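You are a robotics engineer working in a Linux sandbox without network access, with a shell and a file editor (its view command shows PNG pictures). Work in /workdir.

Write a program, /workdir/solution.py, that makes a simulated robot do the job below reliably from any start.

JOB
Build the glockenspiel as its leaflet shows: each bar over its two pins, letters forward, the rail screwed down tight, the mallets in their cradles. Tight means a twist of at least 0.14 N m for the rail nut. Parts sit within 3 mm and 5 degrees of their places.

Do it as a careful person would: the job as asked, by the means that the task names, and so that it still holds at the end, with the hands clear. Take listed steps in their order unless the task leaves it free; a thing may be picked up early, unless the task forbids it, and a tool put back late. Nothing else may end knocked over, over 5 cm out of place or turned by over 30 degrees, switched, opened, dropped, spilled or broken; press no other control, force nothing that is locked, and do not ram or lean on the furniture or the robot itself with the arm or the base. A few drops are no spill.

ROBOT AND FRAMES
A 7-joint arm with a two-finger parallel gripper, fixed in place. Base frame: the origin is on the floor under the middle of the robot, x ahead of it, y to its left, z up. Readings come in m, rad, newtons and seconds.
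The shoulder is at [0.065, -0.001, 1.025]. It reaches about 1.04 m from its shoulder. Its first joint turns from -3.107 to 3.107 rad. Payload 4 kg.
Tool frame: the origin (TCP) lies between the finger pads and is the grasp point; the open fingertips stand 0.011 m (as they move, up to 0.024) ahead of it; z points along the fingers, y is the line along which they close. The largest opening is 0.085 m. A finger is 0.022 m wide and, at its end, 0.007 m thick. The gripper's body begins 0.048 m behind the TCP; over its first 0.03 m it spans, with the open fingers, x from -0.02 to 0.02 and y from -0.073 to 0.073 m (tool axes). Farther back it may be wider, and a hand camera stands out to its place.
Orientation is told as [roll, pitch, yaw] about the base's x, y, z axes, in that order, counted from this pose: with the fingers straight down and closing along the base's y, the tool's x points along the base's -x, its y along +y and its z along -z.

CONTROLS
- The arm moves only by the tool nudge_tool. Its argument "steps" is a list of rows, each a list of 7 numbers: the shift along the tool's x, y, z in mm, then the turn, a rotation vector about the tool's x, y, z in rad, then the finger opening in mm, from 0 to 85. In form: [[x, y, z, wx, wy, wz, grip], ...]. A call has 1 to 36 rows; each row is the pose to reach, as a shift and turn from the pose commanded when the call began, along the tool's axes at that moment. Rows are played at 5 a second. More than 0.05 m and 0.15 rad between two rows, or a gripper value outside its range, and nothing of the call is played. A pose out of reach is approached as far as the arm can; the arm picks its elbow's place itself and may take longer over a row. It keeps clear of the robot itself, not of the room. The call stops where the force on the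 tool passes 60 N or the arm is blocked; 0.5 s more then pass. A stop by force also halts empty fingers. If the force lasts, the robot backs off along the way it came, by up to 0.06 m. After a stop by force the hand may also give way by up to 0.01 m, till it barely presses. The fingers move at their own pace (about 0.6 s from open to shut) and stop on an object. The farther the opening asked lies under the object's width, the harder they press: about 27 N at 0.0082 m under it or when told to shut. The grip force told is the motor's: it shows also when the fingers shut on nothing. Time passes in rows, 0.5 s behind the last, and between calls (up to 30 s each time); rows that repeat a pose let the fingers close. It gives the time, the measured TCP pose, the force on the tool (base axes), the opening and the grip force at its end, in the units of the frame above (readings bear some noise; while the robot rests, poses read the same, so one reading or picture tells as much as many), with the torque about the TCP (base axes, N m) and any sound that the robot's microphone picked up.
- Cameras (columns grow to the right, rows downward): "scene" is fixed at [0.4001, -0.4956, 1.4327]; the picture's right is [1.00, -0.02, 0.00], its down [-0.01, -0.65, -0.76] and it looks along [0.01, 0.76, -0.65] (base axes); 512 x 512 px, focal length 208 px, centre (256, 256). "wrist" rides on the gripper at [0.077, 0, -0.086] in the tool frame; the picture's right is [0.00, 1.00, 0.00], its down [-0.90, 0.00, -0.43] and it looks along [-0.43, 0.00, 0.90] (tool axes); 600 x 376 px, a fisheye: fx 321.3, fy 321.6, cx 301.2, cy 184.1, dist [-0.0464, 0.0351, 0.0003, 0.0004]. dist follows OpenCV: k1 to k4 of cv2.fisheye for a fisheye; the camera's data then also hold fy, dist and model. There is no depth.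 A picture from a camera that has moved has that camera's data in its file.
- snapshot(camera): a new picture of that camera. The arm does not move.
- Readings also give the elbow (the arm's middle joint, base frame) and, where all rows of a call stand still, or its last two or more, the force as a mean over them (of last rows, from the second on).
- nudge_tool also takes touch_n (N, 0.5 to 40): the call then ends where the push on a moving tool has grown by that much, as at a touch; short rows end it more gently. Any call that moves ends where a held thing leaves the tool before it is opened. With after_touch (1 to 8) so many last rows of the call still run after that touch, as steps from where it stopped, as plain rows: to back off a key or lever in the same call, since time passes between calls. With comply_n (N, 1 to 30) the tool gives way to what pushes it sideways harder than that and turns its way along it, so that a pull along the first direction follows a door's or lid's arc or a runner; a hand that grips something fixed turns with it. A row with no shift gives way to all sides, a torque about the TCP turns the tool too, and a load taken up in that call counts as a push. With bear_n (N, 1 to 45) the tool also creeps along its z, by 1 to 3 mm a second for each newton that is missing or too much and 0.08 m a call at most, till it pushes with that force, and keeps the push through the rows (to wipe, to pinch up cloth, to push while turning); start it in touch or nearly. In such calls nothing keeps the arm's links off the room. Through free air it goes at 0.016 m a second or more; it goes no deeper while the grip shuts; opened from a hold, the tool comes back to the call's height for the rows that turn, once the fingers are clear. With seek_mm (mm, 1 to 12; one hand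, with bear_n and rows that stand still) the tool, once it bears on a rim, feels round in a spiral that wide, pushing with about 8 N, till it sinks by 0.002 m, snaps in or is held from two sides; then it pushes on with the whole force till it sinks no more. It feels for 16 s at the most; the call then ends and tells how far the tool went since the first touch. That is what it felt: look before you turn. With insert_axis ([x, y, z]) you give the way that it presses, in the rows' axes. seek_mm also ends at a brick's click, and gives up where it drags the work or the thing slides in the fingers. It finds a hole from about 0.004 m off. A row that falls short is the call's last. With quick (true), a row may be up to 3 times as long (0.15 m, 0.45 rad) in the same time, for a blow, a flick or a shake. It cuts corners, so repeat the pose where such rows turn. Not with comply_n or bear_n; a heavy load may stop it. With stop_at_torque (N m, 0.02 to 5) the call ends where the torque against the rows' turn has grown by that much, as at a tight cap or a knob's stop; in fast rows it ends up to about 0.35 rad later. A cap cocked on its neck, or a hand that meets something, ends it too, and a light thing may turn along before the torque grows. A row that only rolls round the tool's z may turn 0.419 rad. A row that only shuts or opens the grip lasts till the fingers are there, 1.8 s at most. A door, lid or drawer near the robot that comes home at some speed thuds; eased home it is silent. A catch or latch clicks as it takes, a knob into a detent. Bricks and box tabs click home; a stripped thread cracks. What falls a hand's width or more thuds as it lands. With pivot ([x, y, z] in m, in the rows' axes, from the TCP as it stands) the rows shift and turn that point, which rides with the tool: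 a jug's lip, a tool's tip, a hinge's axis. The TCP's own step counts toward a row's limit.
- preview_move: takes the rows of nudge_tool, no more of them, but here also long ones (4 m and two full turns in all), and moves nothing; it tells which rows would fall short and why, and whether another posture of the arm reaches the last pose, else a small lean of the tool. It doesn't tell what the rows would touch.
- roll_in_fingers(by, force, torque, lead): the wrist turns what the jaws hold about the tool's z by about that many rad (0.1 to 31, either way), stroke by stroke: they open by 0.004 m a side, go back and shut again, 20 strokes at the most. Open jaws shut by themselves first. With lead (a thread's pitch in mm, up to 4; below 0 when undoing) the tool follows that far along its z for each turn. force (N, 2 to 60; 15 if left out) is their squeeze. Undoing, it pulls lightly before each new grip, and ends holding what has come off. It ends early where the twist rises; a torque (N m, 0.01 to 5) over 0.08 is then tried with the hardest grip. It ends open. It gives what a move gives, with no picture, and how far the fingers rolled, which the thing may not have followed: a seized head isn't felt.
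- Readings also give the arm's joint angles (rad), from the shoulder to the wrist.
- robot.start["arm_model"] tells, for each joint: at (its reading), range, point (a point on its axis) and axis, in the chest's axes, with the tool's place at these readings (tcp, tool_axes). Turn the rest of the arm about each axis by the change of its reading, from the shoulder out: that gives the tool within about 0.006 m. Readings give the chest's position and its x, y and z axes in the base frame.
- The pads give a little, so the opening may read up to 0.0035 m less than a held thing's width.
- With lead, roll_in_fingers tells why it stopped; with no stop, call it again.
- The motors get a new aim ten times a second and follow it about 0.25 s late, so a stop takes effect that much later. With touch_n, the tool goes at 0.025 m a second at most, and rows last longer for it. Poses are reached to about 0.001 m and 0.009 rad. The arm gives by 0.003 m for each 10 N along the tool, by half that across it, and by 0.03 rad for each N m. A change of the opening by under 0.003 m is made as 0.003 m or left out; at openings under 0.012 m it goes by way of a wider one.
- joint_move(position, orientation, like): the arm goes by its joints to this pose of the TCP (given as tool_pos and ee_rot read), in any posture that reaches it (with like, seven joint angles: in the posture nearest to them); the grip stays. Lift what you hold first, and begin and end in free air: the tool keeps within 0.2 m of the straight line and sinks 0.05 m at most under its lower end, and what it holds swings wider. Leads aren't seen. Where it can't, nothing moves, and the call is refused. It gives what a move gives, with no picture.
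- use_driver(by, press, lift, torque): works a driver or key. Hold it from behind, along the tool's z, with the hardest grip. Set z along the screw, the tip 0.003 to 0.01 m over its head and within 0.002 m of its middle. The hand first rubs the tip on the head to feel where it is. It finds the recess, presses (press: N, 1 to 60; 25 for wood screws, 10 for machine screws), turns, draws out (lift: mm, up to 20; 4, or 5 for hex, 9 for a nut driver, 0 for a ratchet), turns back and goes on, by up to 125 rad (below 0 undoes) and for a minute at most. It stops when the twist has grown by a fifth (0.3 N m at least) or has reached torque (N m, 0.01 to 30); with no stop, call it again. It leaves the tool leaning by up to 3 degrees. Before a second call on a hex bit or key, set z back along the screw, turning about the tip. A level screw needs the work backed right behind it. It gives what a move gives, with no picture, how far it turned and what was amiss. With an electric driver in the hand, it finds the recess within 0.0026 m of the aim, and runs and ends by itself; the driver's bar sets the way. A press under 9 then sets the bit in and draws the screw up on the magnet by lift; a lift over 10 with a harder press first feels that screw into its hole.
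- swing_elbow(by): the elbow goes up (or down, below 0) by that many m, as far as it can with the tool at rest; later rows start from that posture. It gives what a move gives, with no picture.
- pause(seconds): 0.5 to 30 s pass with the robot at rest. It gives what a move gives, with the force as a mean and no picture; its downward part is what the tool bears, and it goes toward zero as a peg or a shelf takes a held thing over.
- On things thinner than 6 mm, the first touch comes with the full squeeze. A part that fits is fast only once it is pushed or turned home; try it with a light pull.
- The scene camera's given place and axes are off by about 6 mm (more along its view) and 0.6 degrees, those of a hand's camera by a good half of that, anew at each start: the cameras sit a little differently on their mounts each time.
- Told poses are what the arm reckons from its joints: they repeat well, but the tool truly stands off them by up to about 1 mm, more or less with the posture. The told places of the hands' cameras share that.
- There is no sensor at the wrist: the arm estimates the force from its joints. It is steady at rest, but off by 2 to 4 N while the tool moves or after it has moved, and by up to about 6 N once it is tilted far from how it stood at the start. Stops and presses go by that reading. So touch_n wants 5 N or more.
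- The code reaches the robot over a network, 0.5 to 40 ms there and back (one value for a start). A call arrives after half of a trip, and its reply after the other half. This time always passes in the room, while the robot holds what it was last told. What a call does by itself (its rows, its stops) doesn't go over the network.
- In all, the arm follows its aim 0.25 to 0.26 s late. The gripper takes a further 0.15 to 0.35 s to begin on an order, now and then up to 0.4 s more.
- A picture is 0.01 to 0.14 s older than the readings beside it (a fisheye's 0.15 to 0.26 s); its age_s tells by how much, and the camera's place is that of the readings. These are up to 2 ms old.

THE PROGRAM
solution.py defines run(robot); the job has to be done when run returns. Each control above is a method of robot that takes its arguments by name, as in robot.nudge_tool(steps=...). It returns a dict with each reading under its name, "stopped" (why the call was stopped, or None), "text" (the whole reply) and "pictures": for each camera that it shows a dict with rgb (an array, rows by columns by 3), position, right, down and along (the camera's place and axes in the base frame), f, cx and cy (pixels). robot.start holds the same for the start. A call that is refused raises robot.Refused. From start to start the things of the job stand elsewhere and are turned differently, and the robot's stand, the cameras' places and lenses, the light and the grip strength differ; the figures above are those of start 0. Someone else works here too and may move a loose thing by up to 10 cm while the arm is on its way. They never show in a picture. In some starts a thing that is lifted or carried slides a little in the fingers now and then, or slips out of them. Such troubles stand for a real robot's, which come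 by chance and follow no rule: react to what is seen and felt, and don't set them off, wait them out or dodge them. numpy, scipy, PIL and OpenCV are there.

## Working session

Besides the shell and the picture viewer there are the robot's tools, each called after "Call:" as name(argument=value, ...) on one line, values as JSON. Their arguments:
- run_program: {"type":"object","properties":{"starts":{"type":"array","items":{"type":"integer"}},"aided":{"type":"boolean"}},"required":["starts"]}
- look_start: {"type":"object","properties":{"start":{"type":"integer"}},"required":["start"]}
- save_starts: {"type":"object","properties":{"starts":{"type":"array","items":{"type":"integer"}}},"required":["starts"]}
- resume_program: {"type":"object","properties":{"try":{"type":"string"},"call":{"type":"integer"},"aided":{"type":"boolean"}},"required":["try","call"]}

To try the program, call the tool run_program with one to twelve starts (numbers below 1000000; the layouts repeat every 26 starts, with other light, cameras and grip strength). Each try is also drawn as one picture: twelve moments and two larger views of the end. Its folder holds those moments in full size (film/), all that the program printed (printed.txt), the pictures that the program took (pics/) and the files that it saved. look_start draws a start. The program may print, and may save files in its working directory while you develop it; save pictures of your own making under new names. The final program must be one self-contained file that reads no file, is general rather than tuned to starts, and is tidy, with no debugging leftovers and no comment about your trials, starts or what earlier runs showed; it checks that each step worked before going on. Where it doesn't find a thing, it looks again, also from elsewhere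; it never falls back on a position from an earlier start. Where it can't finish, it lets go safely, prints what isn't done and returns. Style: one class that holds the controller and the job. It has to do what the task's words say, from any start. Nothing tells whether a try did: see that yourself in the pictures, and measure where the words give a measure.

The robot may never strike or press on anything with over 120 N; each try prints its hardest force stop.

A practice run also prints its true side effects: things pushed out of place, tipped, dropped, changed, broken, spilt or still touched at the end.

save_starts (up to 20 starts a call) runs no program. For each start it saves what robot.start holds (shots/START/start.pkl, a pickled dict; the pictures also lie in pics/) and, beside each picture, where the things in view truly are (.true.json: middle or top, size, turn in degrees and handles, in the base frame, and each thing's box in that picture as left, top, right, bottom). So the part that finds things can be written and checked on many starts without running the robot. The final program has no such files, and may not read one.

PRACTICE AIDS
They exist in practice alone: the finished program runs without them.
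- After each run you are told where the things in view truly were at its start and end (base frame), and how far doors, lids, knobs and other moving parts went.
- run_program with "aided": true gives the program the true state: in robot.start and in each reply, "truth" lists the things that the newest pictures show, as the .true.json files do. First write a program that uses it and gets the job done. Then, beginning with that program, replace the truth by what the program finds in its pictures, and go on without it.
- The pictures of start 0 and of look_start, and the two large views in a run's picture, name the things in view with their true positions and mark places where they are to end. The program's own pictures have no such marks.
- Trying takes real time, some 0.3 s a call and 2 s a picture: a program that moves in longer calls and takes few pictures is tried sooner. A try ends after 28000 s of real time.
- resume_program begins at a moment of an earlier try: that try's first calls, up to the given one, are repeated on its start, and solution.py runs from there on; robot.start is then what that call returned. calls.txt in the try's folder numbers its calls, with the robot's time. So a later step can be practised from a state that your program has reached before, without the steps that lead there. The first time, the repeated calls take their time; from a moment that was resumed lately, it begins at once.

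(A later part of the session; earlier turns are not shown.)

Call:
run_program(starts=[2])

```text
start 2: the program ran to its end; ended at 414 s after 275 calls; force stops 0; side effects: none; picture: runs/020_start2/film.png
truly, at the start (base frame, m): glockenspiel frame middle [0.464, 0.327, 0.756], turned -49.0 degrees; tone bar middle [0.189, 0.451, 0.742], turned -45.0 degrees; tone bar middle [0.647, -0.009, 0.742], turned -45.0 degrees; tone bar middle [0.536, 0.101, 0.742], turned -45.0 degrees; tone bar middle [0.116, 0.525, 0.742], turned -45.0 degrees; tone bar middle [0.573, 0.065, 0.742], turned -45.0 degrees; tone bar middle [0.226, 0.414, 0.742], turned -45.0 degrees; tone bar middle [0.61, 0.028, 0.742], turned -45.0 degrees; tone bar middle [0.153, 0.488, 0.742], turned -45.0 degrees; keeper rail middle [0.359, 0.207, 0.729], turned -46.0 degrees; mallet middle [0.302, 0.594, 0.744], turned -45.0 degrees; mallet middle [0.721, 0.172, 0.744], turned -45.0 degrees; rail nut middle [0.185, 0.585, 0.736], turned 146.0 degrees; rail nut middle [0.394, 0.114, 0.731], turned 77.0 degrees; parts rest middle [0.214, 0.512, 0.738], turned -45.0 degrees; glockenspiel leaflet middle [0.637, 0.522, 0.858], turned -45.0 degrees
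truly, at the end (base frame, m): glockenspiel frame middle [0.464, 0.327, 0.756], turned -49.0 degrees; tone bar middle [0.414, 0.427, 0.759], turned -50.0 degrees; tone bar middle [0.436, 0.405, 0.759], turned -49.0 degrees; tone bar middle [0.458, 0.383, 0.759], turned -50.0 degrees; tone bar middle [0.478, 0.36, 0.759], turned -50.0 degrees; tone bar middle [0.5, 0.338, 0.759], turned -49.0 degrees; tone bar middle [0.522, 0.316, 0.759], turned -49.0 degrees; tone bar middle [0.544, 0.293, 0.759], turned -49.0 degrees; tone bar middle [0.564, 0.27, 0.759], turned -49.0 degrees; keeper rail middle [0.359, 0.208, 0.729], turned -46.0 degrees; mallet middle [0.302, 0.594, 0.744], turned -45.0 degrees; mallet middle [0.721, 0.172, 0.744], turned -45.0 degrees; rail nut middle [0.394, 0.114, 0.731], turned 77.0 degrees; parts rest middle [0.634, 0.089, 0.738], turned -45.0 degrees; glockenspiel leaflet middle [0.637, 0.522, 0.858], turned -45.0 degrees; parts rest middle [0.214, 0.512, 0.738], turned -45.0 degrees
truly, parts that move: c six piano key turns from 0 (shut) to 3 (open) degrees: -0 at the start, -0 to -0 on the way, -0 at the end; a sharp five piano key turns from 0 (shut) to 3 (open) degrees: -0 at the start, -0 to -0 on the way, -0 at the end; d sharp five piano key turns from 0 (shut) to 3 (open) degrees: -0 at the start, -0 to -0 on the way, -0 at the end; b five piano key turns from 0 (shut) to 3 (open) degrees: -0 at the start, -0 to -0 on the way, -0 at the end
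  sink 2.3 [-0.38  0.56  8.09] [ 0.    0.28 -0.17] stopped in row 9: the force on the tool 
   hold [-0.03  0.04 -0.1 ] [-0.1   0.09 -0.02] 0.97 1
   frame [-0.45  0.08 -0.2 ] [ 0.01 -0.02 -0.05] 0.79
   hold [-0.03 -0.04 -0.05] [-0.12 -0.03  0.05] 0.97 1
   frame [ 0.38 -0.22 -0.35] [0.   0.   0.04] 0.81
   sink -0.3 [-0.69  0.26  5.52] [-0.25 -0.07 -0.14] 
   frame [-0.1   0.48 -0.34] [ 0.06  0.01 -0.1 ] 0.84
   sits [ 0.45 -0.18  1.32] [ 0.09 -0.8   0.81] 0.95
rail seen [  23.39 -158.8     4.  ] [  -0.    -0.  -176.5] 0.8428571428571429 tool [  89.93 -153.67   57.81] [-1.7977e+02  1.1000e-01  3.5200e+00] 0.031000000000000003
   gripped 0.0179 23.3 [0.03 0.08 0.44] [ 0.11  0.23 -0.07] -0.6
   hold [0.89 0.08 0.28] [-0.01  0.    0.16] 0 15
The rail: it does not lie well in the fingers.
rail seen [  22.92 -159.03    4.  ] [   0.      0.   -176.31] 0.9093137254901961 tool [  89.27 -154.29   57.01] [-179.83    0.23    3.69] 0.031000000000000003
   gripped 0.0179 23.3 [ 0.14 -0.29 -0.17] [-0.11 -0.11  0.  ] 0.3
   hold [0.44 0.04 0.15] [ 0.   -0.22  0.05] 0 15
The rail: it does not lie well in the fingers.
rail seen [  22.44 -158.76    4.  ] [  -0.     -0.   -176.51] 0.9975124378109452 tool [  88.12 -155.02   58.01] [ 1.7989e+02 -1.1000e-01  3.5200e+00] 0.031000000000000003
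   gripped 0.0179 24.0 [ 0.27 -0.26  0.5 ] [-0.11 -0.   -0.03] -0.5
   hold [-0.19 -0.05  0.4 ] [-0.01 -0.3   0.  ] 0 15
The rail: it does not lie well in the fingers.
rail seen [  23.14 -158.04    4.  ] [   0.      0.   -176.66] 1.0 tool [  87.98 -155.03   57.71] [180.    0.    3.4] 0.031000000000000003
   gripped 0.0179 24.2 [-0.21  0.37 -0.2 ] [ 0.    0.   -0.06] 0.2
   hold [-0.02  0.06 -0.22] [0.   0.08 0.13] 0 15
The rail: it does not lie well in the fingers.
rail seen [  23.06 -157.68    4.  ] [   0.     -0.   -176.48] 0.967209407507915 tool [  88.67 -153.91   58.11] [1.80e+02 1.10e-01 3.52e+00] 0.031000000000000003
   gripped 0.0179 23.7 [-0.4  -0.19  0.07] [-0.    0.11 -0.  ] -0.1
   hold [ 0.09  0.02 -0.09] [0.02 0.11 0.04] 0 15
The rail: it does not lie well in the fingers.
rail seen [  22.36 -158.2     4.  ] [   0.     -0.   -176.87] 1.0 tool [  88.22 -154.44   57.61] [179.89   0.     3.12] 0.031000000000000003
   gripped 0.0179 23.9 [ 0.24 -0.19  0.  ] [-0.11 -0.   -0.39] -0.0
   hold [-0.21 -0.33  0.27] [ 0.02 -0.11  0.15] 0 15
The rail: it does not lie well in the fingers.
Stopped: the rail could not be fitted.
Not done: rail, left nut, right nut, rear mallet, front mallet.
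```

```bash
cd /workdir/dev && ls && cat mk.sh && wc -l p*.py && cat p0_head.py
```

```text
arm.py
cal.pkl
cam.py
col1.py
col2.py
crop.py
crop2.py
cropm.py
dbg.py
exp0.py
exp1.py
exp2.py
exp2h.py
exp3.py
exp4.py
exp5.py
exp6.py
exp7.py
exp7h.py
exp8.py
fing.py
geo.py
geo1.py
geo2.py
lib0.py
m3.py
mk.sh
mont.py
off.py
old
p0_head.py
p1_motion.py
p2_find.py
p3_cal.py
p4_job.py
t_bar.py
t_cal.py
t_find.py
t_leaf.py
t_nutv.py
t_p2.py
t_plan.py
truths.py
views0.pkl
vm.py
#!/bin/bash
# mk.sh extra files... : builds solution.py
cd /workdir/dev
(cat p0_head.py; echo; echo; cat p1_motion.py; echo; for f in p2_find.py p3_cal.py "$@"; do cat $f; echo; done) > ../solution.py
python -c "import ast;ast.parse(open('/workdir/solution.py').read())"
  360 p0_head.py
  249 p1_motion.py
  169 p2_find.py
  135 p3_cal.py
  303 p4_job.py
 1216 total
"""Builds the glockenspiel: eight bars, the keeper rail, two nuts and two mallets.

Poses are 4 x 4 matrices in the base frame, lengths are metres. The axes of the instrument's
frame stand on the table under its middle: x runs from the long bars to the short ones, y from
the mallets to the rail. Parts are found as outlines in the pictures of the hand's camera, and
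each is aimed from a picture that shows it in the fingers together with its place.
"""
from contextlib import suppress
from functools import partial
from itertools import product
from types import SimpleNamespace

import cv2
import numpy as np
from scipy.optimize import least_squares
from scipy.spatial.transform import Rotation

MM = 1e-3
UP = np.array([0.0, 0.0, 1.0])

# The kit. Bars are listed in the leaflet's order.
BAR_NAMES = ['red', 'orange', 'yellow', 'green', 'teal', 'blue', 'purple', 'pink']
BAR_HUES = [(-7, 13), (16, 36), (37, 70), (105, 145), (152, 195), (203, 235), (258, 320), (325, 362)]
BAR_LENGTHS = 0.15 * 2 ** (-np.array([0, 2, 4, 5, 7, 9, 11, 12]) / 24)
BAR_WIDTH, BAR_HEIGHT, BAR_HOLE = 25 * MM, 5 * MM, 2.85 * MM
NODE = 0.276                      # a bar's holes lie this share of its length from its middle
PIN_X = (31 * np.arange(8) - 108.5) * MM
ROW_Y, FELT_Z, PIN_Z = 67.5 * MM, 32 * MM, 42 * MM
PLATE = np.array([159.7, 107.15, 12]) * MM
STUD_X, COLLAR_Z, STUD_Z = 146 * MM, 43 * MM, 62 * MM
RAIL_HALF, RAIL_HOLE = np.array([158, 9, 4]) * MM, 3.5 * MM
NUT_RADIUS, NUT_HEIGHT, NUT_BORE = 10.4 * MM, 12 * MM, 3.2 * MM
SHAFT_RADIUS, TAIL_X, HEAD_X, HEAD_RADIUS = 3.5 * MM, -100 * MM, 98 * MM, 9.5 * MM
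CRADLE_Y, CRADLE_Z = (-65.5 * MM, -91.5 * MM), 25.5 * MM
MAT_Z, SLAT_Z, REST_MALLET_Z = 5 * MM, 15 * MM, 22 * MM
LEAFLET_WIDTH, LEAFLET_HEIGHT, LEAFLET_LEAN = 420 * MM, 300 * MM, 0.49
RESTS = {'bar': [((-31, -22, 0), (-22, 22, 14)), ((22, -22, 0), (31, 22, 14))],     # corners, in mm
         'mallet': [((-81, -11, 0), (-71, 11, 26)), ((75, -11, 0), (85, 11, 26))]}
TABLE_Z = 0.725                   # first guess of a table's height; it is measured

# The hand.
UPPER_ARM, FOREARM, WRIST_TO_TCP = 0.4208, 0.3143, 0.3095
EASY_STRETCH, FULL_STRETCH = 0.69, 0.729
MOUNT_PLACE, MOUNT_ANGLES = (0.0768, 0.0, -0.0866), (-0.445, 0.0, np.pi / 2)
PAD_HALF = 11 * MM
APPROACH = 32 * MM                # the fingers wait this far over a part for a last look
TWIST = 0.26                      # N m at which a stroke on a nut ends


def pose(place=(0, 0, 0), turn=(0, 0, 0)):
    """A pose from a place and a rotation vector or matrix."""
    out = np.eye(4)
    out[:3, :3] = turn if np.ndim(turn) == 2 else Rotation.from_rotvec(turn).as_matrix()
    out[:3, 3] = place
    return out


def flat(place, yaw=0.0):
    return pose(place, (0, 0, yaw))


def inv(a):
    return pose(-a[:3, 3] @ a[:3, :3], a[:3, :3].T)


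def apply(a, points):
    return np.asarray(points) @ a[:3, :3].T + a[:3, 3]


def shifted(a, by):
    return pose(a[:3, 3] + by, a[:3, :3])


def rotvec(a):
    return Rotation.from_matrix(a[:3, :3]).as_rotvec()


def gap(a, b):
    """The distance and the angle between two poses."""
    d = inv(a) @ b
    return np.linalg.norm(d[:3, 3]), np.linalg.norm(rotvec(d))


def blend(a, b, share):
    d = inv(a) @ b
    return a @ pose(d[:3, 3] * share, rotvec(d) * share)


def yaw_of(a):
    return np.arctan2(a[1, 0], a[0, 0])


def tilt_of(a):
    return np.arccos(np.clip(abs(a[2, 2]), 0, 1))


def wrap(angle):
    return (angle + np.pi) % (2 * np.pi) - np.pi


def unit(v):
    v = np.asarray(v, float)
    return v / (np.linalg.norm(v, axis=-1, keepdims=True) + 1e-12)


def hand(place, heading, lean=0.0):
    """A tool pose with the camera on the side `heading` and the fingers leaning that way."""
    ahead = np.array([np.cos(heading), np.sin(heading), 0.0])
    x = np.cos(lean) * ahead + np.sin(lean) * UP
    z = np.sin(lean) * ahead - np.cos(lean) * UP
    return pose(place, np.column_stack([x, np.cross(z, x), z]))


def hue_and_saturation(colours):
    return cv2.cvtColor(np.nanmedian(colours, 0).astype(np.float32)[None, None], cv2.COLOR_RGB2HSV)[0, 0, :2]


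def tip_length(opening):
    """How far the fingertips stand ahead of the TCP at an opening."""
    return np.interp(opening / MM, [0, 12, 25, 35, 45, 60, 85], [24.2, 24.6, 24.2, 23.4, 22.2, 19.1, 11.3]) * MM


# Outlines are rows of: point, tangent, outward direction, colour change going outward (0: any).

def marks(points, tangents, outward, tint=(0, 0, 0)):
    return np.hstack(np.broadcast_arrays(np.atleast_2d(points), tangents, outward, np.asarray(tint, float)))


def line(a, b, outward, tint=(0, 0, 0), step=4 * MM, least=6):
    a, b = np.asarray(a, float), np.asarray(b, float)
    length = np.linalg.norm(b - a)
    spare = min(1.5 * MM / length, 0.3)
    share = np.linspace(spare, 1 - spare, max(least, int(length / step)))[:, None]
    return marks(a + share * (b - a), unit(b - a), unit(outward), tint)


def ring(centre, radius, tint=(0, 0, 0), angles=np.arange(12) * np.pi / 6):
    out = np.column_stack([np.cos(angles), np.sin(angles), 0 * angles])
    return marks(np.asarray(centre) + radius * out, np.cross(UP, out), out, tint)


def box_outline(eye, place, half, tint=(0, 0, 0), step=4 * MM):
    """The silhouette of a box with the pose `place`, as seen from `eye`."""
    eye, axes, rows = apply(inv(place), eye), np.eye(3), []
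    for along, i, j in ((0, 1, 2), (1, 0, 2), (2, 0, 1)):
        for si in (-1, 1):
            for sj in (-1, 1):
                if (si * eye[i] > half[i]) != (sj * eye[j] > half[j]) and half[along] > 3 * MM:
                    middle = si * half[i] * axes[i] + sj * half[j] * axes[j]
                    ends = apply(place, [middle - half[along] * axes[along], middle + half[along] * axes[along]])
                    rows.append(line(*ends, place[:3, :3] @ (si * axes[i] + sj * axes[j]), tint, step))
    return np.vstack(rows)


def rod_outline(eye, a, b, radius, tint=(0, 0, 0), least=3):
    a, b = np.asarray(a, float), np.asarray(b, float)
    side = unit(np.cross(b - a, eye - a))
    return np.vstack([line(a + s * radius * side, b + s * radius * side, s * side, tint, least=least) for s in (-1, 1)])


def ball_outline(eye, centre, radius, away, tint=(0, 0, 0), spread=1.2, count=7):
    """The part of a ball's silhouette that faces `away`."""
    sight = unit(np.asarray(centre) - eye)
    side = unit(np.cross(sight, away))
    angles = np.linspace(-spread, spread, count)[:, None]
    out = np.cos(angles) * np.cross(side, sight) + np.sin(angles) * side
    return marks(centre + radius * out, np.cross(sight, out), out, tint)


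def post_outline(eye, foot, radius, height, tint=(0, 0, 0), top=None, count=7):
    """An upright cylinder: the near rim of its foot, its sides and a 'round' or 'flat' top."""
    foot = np.asarray(foot, float)
    arc = np.arctan2(*(eye - foot)[1::-1]) + np.linspace(-1.3, 1.3, count)
    rows = [ring(foot, radius, tint, arc), rod_outline(eye, foot, foot + height * UP, radius, tint, least=2)]
    if top == 'round':
        rows.append(ball_outline(eye, foot + height * UP, radius, UP, tint, count=count))
    elif top == 'flat':
        rows.append(ring(foot + height * UP, radius, tint, arc + np.pi))
    return np.vstack(rows)


def frame_outline(eye):
    rows = [box_outline(eye, flat((0, ROW_Y, FELT_Z - 0.65 * MM)), np.array([125.85, 4.92, 0.65]) * MM, (0.3, 1, 0)),
            box_outline(eye, flat((0, -2.57 * MM, FELT_Z - 0.65 * MM), 0.1138), np.array([128.65, 5.87, 0.65]) * MM,
                        (0.3, 1, 0)),
            box_outline(eye, flat((0, 0, PLATE[2] / 2)), PLATE * (1, 1, 0.5), (-0.7, 0, 0.7))]
    for x, length in zip(PIN_X, BAR_LENGTHS):
        for y in (ROW_Y, ROW_Y - 2 * NODE * length):
            rows.append(post_outline(eye, (x, y, FELT_Z + 0.6 * MM), 2 * MM, 7.25 * MM, (1, 0, 0), 'round', 4))
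    for x in (-STUD_X, STUD_X):
        rows.append(post_outline(eye, (x, ROW_Y, 30.8 * MM), 6.65 * MM, 12 * MM, (-0.3, -0.3, 1)))
        rows.append(rod_outline(eye, (x, ROW_Y, 52 * MM), (x, ROW_Y, STUD_Z - MM), 3 * MM, least=5))
    return np.vstack(rows)


def bar_outline(eye, index):
    """A bar has its origin in its middle and its letter at the end toward -x."""
    length = BAR_LENGTHS[index]
    top = np.sign(eye[2]) * BAR_HEIGHT / 2
    holes = [ring((s * NODE * length, 0, top), BAR_HOLE) for s in (-1, 1)]
    return np.vstack([box_outline(eye, pose(), np.array([length, BAR_WIDTH, BAR_HEIGHT]) / 2, step=2.5 * MM)] + holes)


def rail_outline(eye):
    holes = [ring((s * STUD_X, 0, RAIL_HALF[2]), RAIL_HOLE) for s in (-1, 1)]
    return np.vstack([box_outline(eye, pose(), RAIL_HALF)] + holes)


def nut_outline(eye):
    return np.vstack([post_outline(eye, (0, 0, -NUT_HEIGHT / 2), NUT_RADIUS, NUT_HEIGHT, top='flat', count=12),
                      ring((0, 0, NUT_HEIGHT / 2), NUT_BORE, (0.6, 0.6, 0.6), np.arange(20) * np.pi / 10)])


def mallet_outline(eye):
    axis = np.array([1.0, 0, 0])
    neck = (HEAD_X - HEAD_RADIUS + 0.6 * MM) * axis
    return np.vstack([rod_outline(eye, TAIL_X * axis, neck, SHAFT_RADIUS, (-1, 0, 0.4)),
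                      ball_outline(eye, HEAD_X * axis, HEAD_RADIUS, axis, (0.6, 0.6, 0.6), spread=2.3, count=30),
                      ball_outline(eye, (TAIL_X + SHAFT_RADIUS) * axis, SHAFT_RADIUS, -axis, (-1, 0, 0.4), 0.5, 4)])


def leaflet_outline(eye):
    """The leaflet has its origin on the table under the middle of its lower edge."""
    left, up = np.array([-LEAFLET_WIDTH / 2, 0, 0]), np.array([0, np.sin(LEAFLET_LEAN), np.cos(LEAFLET_LEAN)])
    tint = (-0.8, -0.4, 0.4)
    return np.vstack([line(left, -left, -up, tint, 10 * MM)] +
                     [line(s * left, s * left + LEAFLET_HEIGHT * up, s * left, tint, 10 * MM) for s in (-1, 1)])


def box_points(half, step):
    """Points along the edges of a box."""
    rows = []
    for along, i, j in ((0, 1, 2), (1, 0, 2), (2, 0, 1)):
        run = np.linspace(-1, 1, max(2, int(2 * half[along] / step) + 2))
        for si in (-1, 1):
            for sj in (-1, 1):
                edge = np.zeros((len(run), 3))
                edge[:, along], edge[:, i], edge[:, j] = run, si, sj
                rows.append(edge * half)
    return np.vstack(rows)


def span(low, high):
    """A box, as pose and half sizes, from two corners in millimetres."""
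    low, high = np.array(low) * MM, np.array(high) * MM
    return pose((low + high) / 2), np.abs(high - low) / 2


def finger_boxes(opening):
    """Boxes round the pads, fingers and knuckles, in the tool's axes."""
    w, tip, boxes = opening / 2 / MM, tip_length(opening) / MM, []
    for s in (-1, 1):
        boxes += [span((-11, s * w, tip - 38), (11, s * (w + 7), tip)),
                  span((-8, s * (w + 7), tip - 40), (8, s * (w + 13), tip - 3)),
                  span((-19, s * (w + 1), -60), (19, s * (w + 34), tip - 41))]
    return boxes


def hand_boxes(opening):
    """The fingers, the palm, the wrist, the camera and the plug behind it."""
    return finger_boxes(opening) + [span((-12, -71, -88), (12, 71, -48)), span((-46, -46, -340), (46, 46, -78)),
                                    span((46, -66, -135), (115, 66, -72)), span((-70, -15, -135), (-40, 15, -95))]


def frame_boxes():
    """The plate, the two ribs with their pins, the studs and the cradles."""
    front, half = span((-134, -9, 0), (134, 9, 42))
    return [span((-160, -108, 0), (160, 108, 12)), span((-156, 58, 0), (156, 77, 43)),
            (flat((0, -2.6 * MM, 0), 0.1138) @ front, half), span((-150, 64, 0), (-142, 71, 62)),
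            span((142, 64, 0), (150, 71, 62)), span((-80, -102, 0), (-72, -55, 32)), span((76, -102, 0), (84, -55, 32))]


def leaflet_boxes(spare=0):
    """The leaning sheet with the prop behind it."""
    sheet, half = span((-210 - spare, -1, -5), (210 + spare, 175, 301))
    return [(pose(turn=(-LEAFLET_LEAN, 0, 0)) @ sheet, half)]


def placed(place, boxes):
    return [(place @ box, half) for box, half in boxes]


def clearance(ones, others):
    """The least gap between two lists of boxes, by their separating axes."""
    (a, half_a), (b, half_b) = (map(np.array, zip(*boxes)) for boxes in (ones, others))
    turn = np.einsum('aji,bjk->abik', a[:, :3, :3], b[:, :3, :3])
    shift = np.einsum('aji,abj->abi', a[:, :3, :3], b[None, :, :3, 3] - a[:, None, :3, 3])
    own, theirs = np.broadcast_to(np.eye(3), turn.shape), turn.swapaxes(2, 3)
    crossed = np.cross(own[:, :, :, None], theirs[:, :, None]).reshape(*turn.shape[:2], 9, 3)
    axes = unit(np.concatenate([own, theirs, crossed], 2))
    gaps = (np.abs(axes @ shift[..., None]) - np.abs(axes) @ half_a[:, None, :, None]
            - np.abs(axes @ turn) @ half_b[None, :, :, None])
    return gaps.max(2).min()


def behind(eye, points, boxes, margin=1.2 * MM):
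    """Which points the boxes hide from the eye."""
    hit = np.zeros(len(points), bool)
    for place, half in boxes:
        start, ends = apply(inv(place), eye), apply(inv(place), points)
        shares = (np.array([-1, 1])[:, None, None] * (half + margin) - start) / (ends - start + 1e-12)
        enter, leave = shares.min(0).max(1), shares.max(0).min(1)
        hit |= (enter < leave) & (enter < 1) & (leave > 0)
    return hit


def grip_at(x, z, heading, lean, width):
    """A tool pose in a part's axes; the pads close on the place x and reach down to the height z."""
    tool, tip = hand((0, 0, 0), heading, lean), tip_length(width)
    middle, corner = apply(tool, [(-0.87 * PAD_HALF * np.tanh(lean / 0.4), 0, tip), (-PAD_HALF, 0, tip)])
    return shifted(tool, (x - middle[0], -middle[1], z - corner[2]))


def make_kit():
    """The parts, in the leaflet's order.

    half: the half sizes of a box round it; width: what the fingers close on; length, hues: of its
    coloured face; rests: the heights at which its origin may lie, the usual one first; seat: its
    pose in the frame's axes; hover: how far over its seat it is just clear; grips, turns: the ways
    to hold it and to seat it, each with a cost.
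    """
    def part(kind, name, **facts):
        kit.append(SimpleNamespace(kind=kind, name=name, pose=None, done=False, **facts))

    kit, floors, circle = [], np.array([0, MAT_Z]), np.arange(48) * np.pi / 24
    for k, (name, length, hues) in enumerate(zip(BAR_NAMES, BAR_LENGTHS, BAR_HUES)):
        part('bar', f'{name} bar', outline=partial(bar_outline, index=k), width=BAR_WIDTH, length=length, hues=hues,
             half=np.array([length, BAR_WIDTH, BAR_HEIGHT]) / 2, rests=np.r_[SLAT_Z, floors] + BAR_HEIGHT / 2,
             seat=flat((PIN_X[k], ROW_Y - NODE * length, FELT_Z + BAR_HEIGHT / 2), np.pi / 2), hover=13 * MM,
             grips=[(20 * abs(x) + 400 * high, grip_at(x, high - BAR_HEIGHT / 2, heading, lean, BAR_WIDTH))
                    for x, high, heading, lean in product(np.array([0, -14, 14, -28, 28]) * MM, (0, 1.2 * MM),
                                                          (0, np.pi), (0, 0.15, 0.3, 0.45, 0.6))],
             turns=[(0, pose())])
    part('rail', 'rail', outline=rail_outline, width=2 * RAIL_HALF[1], length=2 * RAIL_HALF[0], hues=(8, 34),
         half=RAIL_HALF, rests=floors + RAIL_HALF[2], seat=flat((0, ROW_Y, COLLAR_Z + RAIL_HALF[2])), hover=24 * MM,
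         grips=[(abs(x - 0.066) * 15, grip_at(x * np.cos(heading), -2.5 * MM, heading, lean, 2 * RAIL_HALF[1]))
                for x, heading, lean in product((0.066, 0.085, 0.045), (0, np.pi), (0, 0.15, 0.3, 0.45, 0.6))],
         turns=[(12 * abs(roll), pose(turn=(roll, 0, 0)) @ flat((0, 0, 0), yaw))
                for roll, yaw in product(np.linspace(-0.16, 0.16, 17), (0, np.pi))])
    for which, x in (('left', -STUD_X), ('right', STUD_X)):
        part('nut', f'{which} nut', outline=nut_outline, width=20 * MM, rests=floors + NUT_HEIGHT / 2,
             half=np.array([NUT_RADIUS, NUT_RADIUS, NUT_HEIGHT / 2]), hover=15 * MM,
             seat=flat((x, ROW_Y, COLLAR_Z + 2 * RAIL_HALF[2] + NUT_HEIGHT / 2)),
             grips=[(100 * high, grip_at(0, high - 4 * MM, heading, lean, 20 * MM))
                    for high, heading, lean in product((0, 3.5 * MM), circle, (0, 0.2, 0.4, 0.6, 0.75, 0.9, 1.0))],
             turns=[(0, flat((0, 0, 0), yaw)) for yaw in circle[::2]])
    for which, y in zip(('rear', 'front'), CRADLE_Y):
        part('mallet', f'{which} mallet', outline=mallet_outline, width=2 * SHAFT_RADIUS, length=192 * MM, hues=(12, 55),
             half=np.array([HEAD_X + HEAD_RADIUS, SHAFT_RADIUS, SHAFT_RADIUS]), rests=np.array([REST_MALLET_Z]),
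             seat=flat((0, y, CRADLE_Z)), hover=15 * MM,
             grips=[(abs(x - 0.04) * 15, pose(turn=(roll, 0, 0)) @ grip_at(x, -6 * MM, 0, lean, 2 * SHAFT_RADIUS))
                    for x, roll, lean in product((0.04, 0.025, 0.055), np.linspace(-0.75, 0.75, 11), (0, 0.25, 0.5))],
             turns=[(0, pose(turn=(roll, 0, 0))) for roll in np.linspace(-0.9, 0.9, 13)])
    return kit


def bulk(part, place):
    """Boxes round a part at a pose."""
    head = [(place @ pose((HEAD_X, 0, 0)), np.full(3, HEAD_RADIUS))] if part.kind == 'mallet' else []
    return [(place, part.half)] + head
```

```bash
cd /workdir/dev && cat p1_motion.py
```

```text
class Setback(Exception):
    """A step did not work and may be tried again."""


class Failure(Exception):
    """The job cannot go on."""


class Builder:
    """The controller of the arm, its sight, and the job."""

    def __init__(self, robot):
        self.robot = robot
        self.reading = robot.start
        self.aim = self.tool                  # the pose that the arm was last told to hold
        self.opening = min(self.reading['width'], 0.085)
        arm = robot.start['arm_model']
        self.shoulder = np.array(robot.start['chest position']) + [*arm['point'][0][:2], arm['point'][1][2]]
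        self.mount = pose(MOUNT_PLACE, Rotation.from_euler('xyz', MOUNT_ANGLES).as_matrix())
        self.trim = pose()                    # the camera's true pose in its told pose
        self.table = TABLE_Z
        self.frame = self.leaflet = None
        self.kit = make_kit()
        self.fixtures = []                    # boxes round what the parts rest on
        self.part = self.held = None          # the part in the fingers and its pose in the tool's axes

    # ---------------------------------------------------------------- moving

    @property
    def tool(self):
        turn = Rotation.from_euler('xyz', self.reading['ee_rot']).as_matrix() @ np.diag([-1.0, 1.0, -1.0])
        return pose(self.reading['tool_pos'], turn)

    def stretch(self, tool):
        """The distance from the shoulder to the wrist that a tool pose needs."""
        return np.linalg.norm(tool[:3, 3] - WRIST_TO_TCP * tool[:3, 2] - self.shoulder)

    def bearing(self, place):
        return np.arctan2(place[1] - self.shoulder[1], place[0] - self.shoulder[0])

    def play(self, poses, opening=None, **options):
        """Goes through poses, one a row. Returns why the arm stopped early, if it did."""
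        if opening is not None:
            self.opening = opening
        for first in range(0, len(poses), 36):
            part, start = poses[first:first + 36], self.aim
            rows = [[*(d[:3, 3] / MM).tolist(), *rotvec(d).tolist(), float(self.opening / MM)]
                    for d in (inv(start) @ p for p in part)]
            self.reading = self.robot.nudge_tool(steps=rows, **options)
            distance, angle = gap(part[-1], self.tool)
            if self.reading['stopped'] or distance > 6 * MM or angle > 0.05:
                print('SHORT', round(distance, 4), round(angle, 3), np.round(self.reading['joint angles'], 2), self.reading['stopped'], round(self.stretch(part[-1]), 3)) if not self.reading['stopped'] else 0  # DEV
                self.aim = self.tool
                return self.reading['stopped'] or 'fell short'
            self.aim = part[-1]
        return None

    @staticmethod
    def rows(a, b, step=0.04, turn=0.12):
        distance, angle = gap(a, b)
        count = int(max(1, np.ceil(distance / step), np.ceil(angle / turn)))
        return [blend(a, b, k / count) for k in range(1, count + 1)]

    def move(self, *targets, opening=None, step=0.04, rest=1, **options):
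        """Goes straight from pose to pose."""
        poses = [self.aim]
        for target in targets:
            poses += self.rows(poses[-1], target, step, min(0.12, 4 * step))
        return self.play(poses[1:] + poses[-1:] * rest, opening, **options)

    def set_fingers(self, opening):
        self.play([self.aim] * 2, opening)

    # ---------------------------------------------------------------- keeping clear

    def reachable(self, tool, spare=0.0):
        """Whether the arm takes a pose with its elbow up and its wrist joints inside their ranges."""
        stretch, ahead = self.stretch(tool), unit(tool[:3, 3] - WRIST_TO_TCP * tool[:3, 2] - self.shoulder)
        if not 0.27 < stretch < FULL_STRETCH + spare:
            return False
        side = unit(np.cross(UP, ahead))
        bend = np.arccos(min(1, (FOREARM ** 2 + stretch ** 2 - UPPER_ARM ** 2) / (2 * FOREARM * stretch)))
        hinge = np.cross(np.cos(bend) * ahead + np.sin(bend) * np.cross(side, ahead), tool[:3, 2])
        return hinge @ side > 0.3 - 30 * spare and -unit(hinge) @ tool[:3, 1] > np.cos(2.7)

    def obstacles(self, but=None):
        """Boxes round all that is known to stand in the way; the leaflet's comes last."""
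        boxes = [(pose((0, 0, self.table - 0.503)), np.array([2, 2, 0.5]))] + self.fixtures
        for part in self.kit:
            if part.pose is not None and part is not but and part is not self.part:
                boxes += bulk(part, self.frame @ part.seat if part.done else part.pose)
        if self.frame is not None:
            boxes += placed(self.frame, frame_boxes())
            if self.leaflet is not None:
                boxes += placed(self.leaflet, leaflet_boxes())
            else:
                boxes += placed(self.frame @ pose((0, 0.12, 0)), leaflet_boxes(spare=110))
        return boxes

    def routes(self, goal):
        """Ways to a pose as lists of corners, low and direct ones first."""
        def raised(tool, z):
            tool = shifted(tool, UP * max(0, self.table + z - tool[2, 3]))
            inward = unit((self.shoulder - tool[:3, 3]) * (1, 1, 0))
            return shifted(tool, inward * max(0, self.stretch(tool) - FULL_STRETCH + 3 * MM))

        def forward(tool):
            return shifted(tool, -self.frame[:3, 1] * max(0, apply(inv(self.frame), tool[:3, 3])[1] - 0.02))

        ways = [[]]
        if self.frame is not None:
            middle = apply(self.frame, (0, -0.1, 0.1))
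            ways += [[forward(self.aim)], [forward(goal)], [forward(self.aim), forward(goal)],
                     [forward(self.aim), hand(middle, self.bearing(middle), 0.2), forward(goal)]]
        for heights in ((0.06, 0.08, 0.1, 0.12), (0.15, 0.19, 0.24)):
            for way in ways:
                for z in heights:
                    if self.part is not None or z > 0.09:
                        yield [raised(corner, z) for corner in (self.aim, *way, goal)] + [goal]

    def travel(self, goal, opening=None):
        """Goes to a pose by a way that keeps the hand and its load clear of everything known."""
        obstacles = self.obstacles()
        boxes = hand_boxes(self.opening if opening is None else opening) + hand_boxes(self.opening)[:6]
        if self.part is not None:
            boxes = hand_boxes(self.part.width) + bulk(self.part, self.held)
        here, there = (clearance(placed(tool, boxes), obstacles) - MM for tool in (self.aim, goal))

        def free(tool):
            least = min(10 * MM, here + gap(self.aim, tool)[0] / 5, there + gap(goal, tool)[0] / 5)
            return self.reachable(tool, 3 * MM) and clearance(placed(tool, boxes), obstacles) > least

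        for corners in self.routes(goal):
            corners = [b for a, b in zip([self.aim] + corners, corners) if max(gap(a, b)) > 1e-4] or [goal]
            if all(free(tool) for a, b in zip([self.aim] + corners, corners) for tool in self.rows(a, b, 0.012, 0.06)):
                why = self.move(*corners, opening=opening, step=0.045 if self.part is None else 0.025, rest=2)
                if why:
                    raise Setback(f'the arm stopped on its way: {why}')
                self.aim = blend(self.aim, self.tool, 0.4)
                return
        raise Setback('no clear way for the hand')

    def look_at(self, point, distance, turn=0.0, opening=0.085):
        """Takes a picture of a point from as near overhead as the arm can."""
        obstacles, bearing = self.obstacles(), self.bearing(point)
        square = yaw_of(self.frame) + np.pi / 2
        for lean in (0.4, 0.2, 0.55, 0.7, 0.0, 0.85, 1.0):
            for heading in (square + turn, bearing + turn / 2, bearing, bearing - 0.5, bearing + 0.5):
                tool = hand((0, 0, 0), heading, lean)
                tool = shifted(tool, point - apply(tool @ self.mount, (0, -0.05 * distance, distance)))
                if (self.reachable(tool) and self.stretch(tool) < 0.715
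                        and clearance(placed(tool, hand_boxes(opening)), obstacles) > 15 * MM):
                    self.travel(tool, opening)
                    return self.look()
        return None

    # ---------------------------------------------------------------- seeing

    def view_of(self, picture):
        axes = Rotation.from_matrix(np.column_stack([picture[k] for k in ('right', 'down', 'along')])).as_matrix()
        told = pose(picture['position'], axes)
        return dict(picture, image=np.asarray(picture['rgb'], np.float32), told=told, camera=told @ self.trim,
                    tool=told @ inv(self.mount), opening=self.reading['width'])

    def look(self):
        return self.view_of(self.robot.snapshot(camera='wrist')['pictures']['wrist'])

    @staticmethod
    def project(view, points):
        q = apply(inv(view['camera']), points)
        radius = np.hypot(q[..., 0], q[..., 1]) + 1e-12
        angle = np.minimum(np.arctan2(radius, q[..., 2]), 1.6)
        scale = angle * np.polyval([*view['dist'][::-1], 1], angle ** 2) / radius
        return scale[..., None] * q[..., :2] * (view['f'], view['fy']) + (view['cx'], view['cy'])

    def visible(self, view, pixels):
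        """Which pixels lie in the picture and clear of the gripper."""
        if 'mask' not in view:
            mask = view['mask'] = np.pad(np.ones(np.array(view['image'].shape[:2]) - 6, np.uint8), 3)
            for place, half in placed(view['tool'], finger_boxes(view['opening'])):
                corners = self.project(view, apply(place, box_points(half, 0.02))).astype(np.float32)
                hull = np.round(cv2.convexHull(corners) * 4).astype(np.int32)
                cv2.fillConvexPoly(mask, hull, 0, shift=2)
                cv2.polylines(mask, [hull], True, 0, 5, shift=2)
        return self.sample(view['mask'], pixels, cv2.INTER_NEAREST) > 0

    @staticmethod
    def sample(image, pixels, mode=cv2.INTER_LINEAR):
        grid = np.ascontiguousarray(pixels, np.float32)
        out = cv2.remap(image, grid if grid.ndim == 3 else grid[:, None], None, mode)
        return out if grid.ndim == 3 else out[:, 0]

    def edges(self, view, outline, place, reach, hidden):
        """Seeks each point of an outline within `reach` pixels across its edge.

        Returns the points, the pixels that each moves outward for a metre along the base's
        axes, the pixels by which its edge lies farther out, the edge's contrast, and on which
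        side it is darker.
        """
        rows = outline(apply(inv(place), view['camera'][:3, 3]))
        points = apply(place, rows[:, :3])
        pixels = self.project(view, points)
        seen = self.visible(view, pixels) & ~behind(view['camera'][:3, 3], points, hidden)
        if not seen.any():
            return np.zeros((0, 3)), np.zeros((0, 3)), np.zeros(0), np.zeros(0), np.zeros(0)
        rows, points, pixels = rows[seen], points[seen], pixels[seen]
        slopes = np.stack([self.project(view, points + 1e-5 * axis) - pixels for axis in np.eye(3)], -1) / 1e-5
        along = unit(np.einsum('nij,nj->ni', slopes, rows[:, 3:6] @ place[:3, :3].T))
        across = along[:, ::-1] * (1, -1)
        across *= np.sign(np.einsum('ni,nij,nj->n', across, slopes, rows[:, 6:9] @ place[:3, :3].T))[:, None]
        steps = np.arange(-reach - 1, reach + 1.01, 0.25)
        run = pixels[:, None] + steps[None, :, None] * across[:, None]
        profile = sum(self.sample(view['image'], run + s * along[:, None], cv2.INTER_CUBIC) for s in (-0.8, 0, 0.8)) / 3
        change, steps, tint = profile[:, 6:] - profile[:, :-6], steps[3:-3], rows[:, 9:]
        contrast = np.where(tint.any(1)[:, None], np.einsum('nsc,nc->ns', change, tint), np.linalg.norm(change, axis=2))
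        before, here, after = contrast[:, :-2], contrast[:, 1:-1], contrast[:, 2:]
        peaks = np.where((here > before) & (here >= after), here, 0)
        best = np.arange(len(rows)), np.argmax(peaks * np.exp(-0.5 * (steps[1:-1] / reach) ** 2), 1)
        bend = np.minimum(before[best] - 2 * here[best] + after[best], -1e-6)
        offset = steps[1:-1][best[1]] + 0.25 * np.clip(0.5 * (before[best] - after[best]) / bend, -0.5, 0.5)
        darker = np.tanh(-change[:, 1:-1][best].mean(1) / 25)
        return points, np.einsum('ni,nij->nj', across, slopes), offset, np.maximum(peaks[best], 0), darker

    @staticmethod
    def weights(offset, contrast, reach):
        """Faint edges and outliers count for less."""
        return contrast ** 2 / (contrast ** 2 + 64) / (1 + (offset / max(0.5, reach / 3)) ** 2) ** 2 / 0.5 ** 2

    def fit(self, views, outline, place, slack, reaches=(8, 5, 3, 2, 1.5), hidden=()):
        """Fits a thing's pose to its edges. `slack` is how far the pose may be off, along and
        about the thing's own axes, in mm and mrad. Bright things may look a little larger than
        they are. Returns the pose and the share of its outline in view that was found."""
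        start, prior = place, np.diag(1 / np.r_[np.maximum(slack, 0.01) * MM, 0.3] ** 2)
        for reach in reaches:
            found = [self.edges(view, outline, place, reach, hidden) for view in views]
            points, slopes, offset, contrast, darker = (np.concatenate(part) for part in zip(*found))
            if len(points) < 12:
                return place, 0.0
            turning = np.cross(points - place[:3, 3], slopes)
            jacobian = np.column_stack([slopes @ place[:3, :3], turning @ place[:3, :3], darker])
            drift = inv(start) @ place
            step = np.zeros(7)
            for widen in (4, 2, 1, 1):
                weighted = jacobian.T * self.weights(offset - jacobian @ step, contrast, reach * widen)
                step = np.linalg.solve(weighted @ jacobian + prior,
                                       weighted @ offset - prior @ np.r_[drift[:3, 3], rotvec(drift), 0])
            place = place @ pose(step[:3], step[3:6])
        return place, float(np.mean((np.abs(offset - jacobian @ step) < 0.8) & (contrast > 4)))
```

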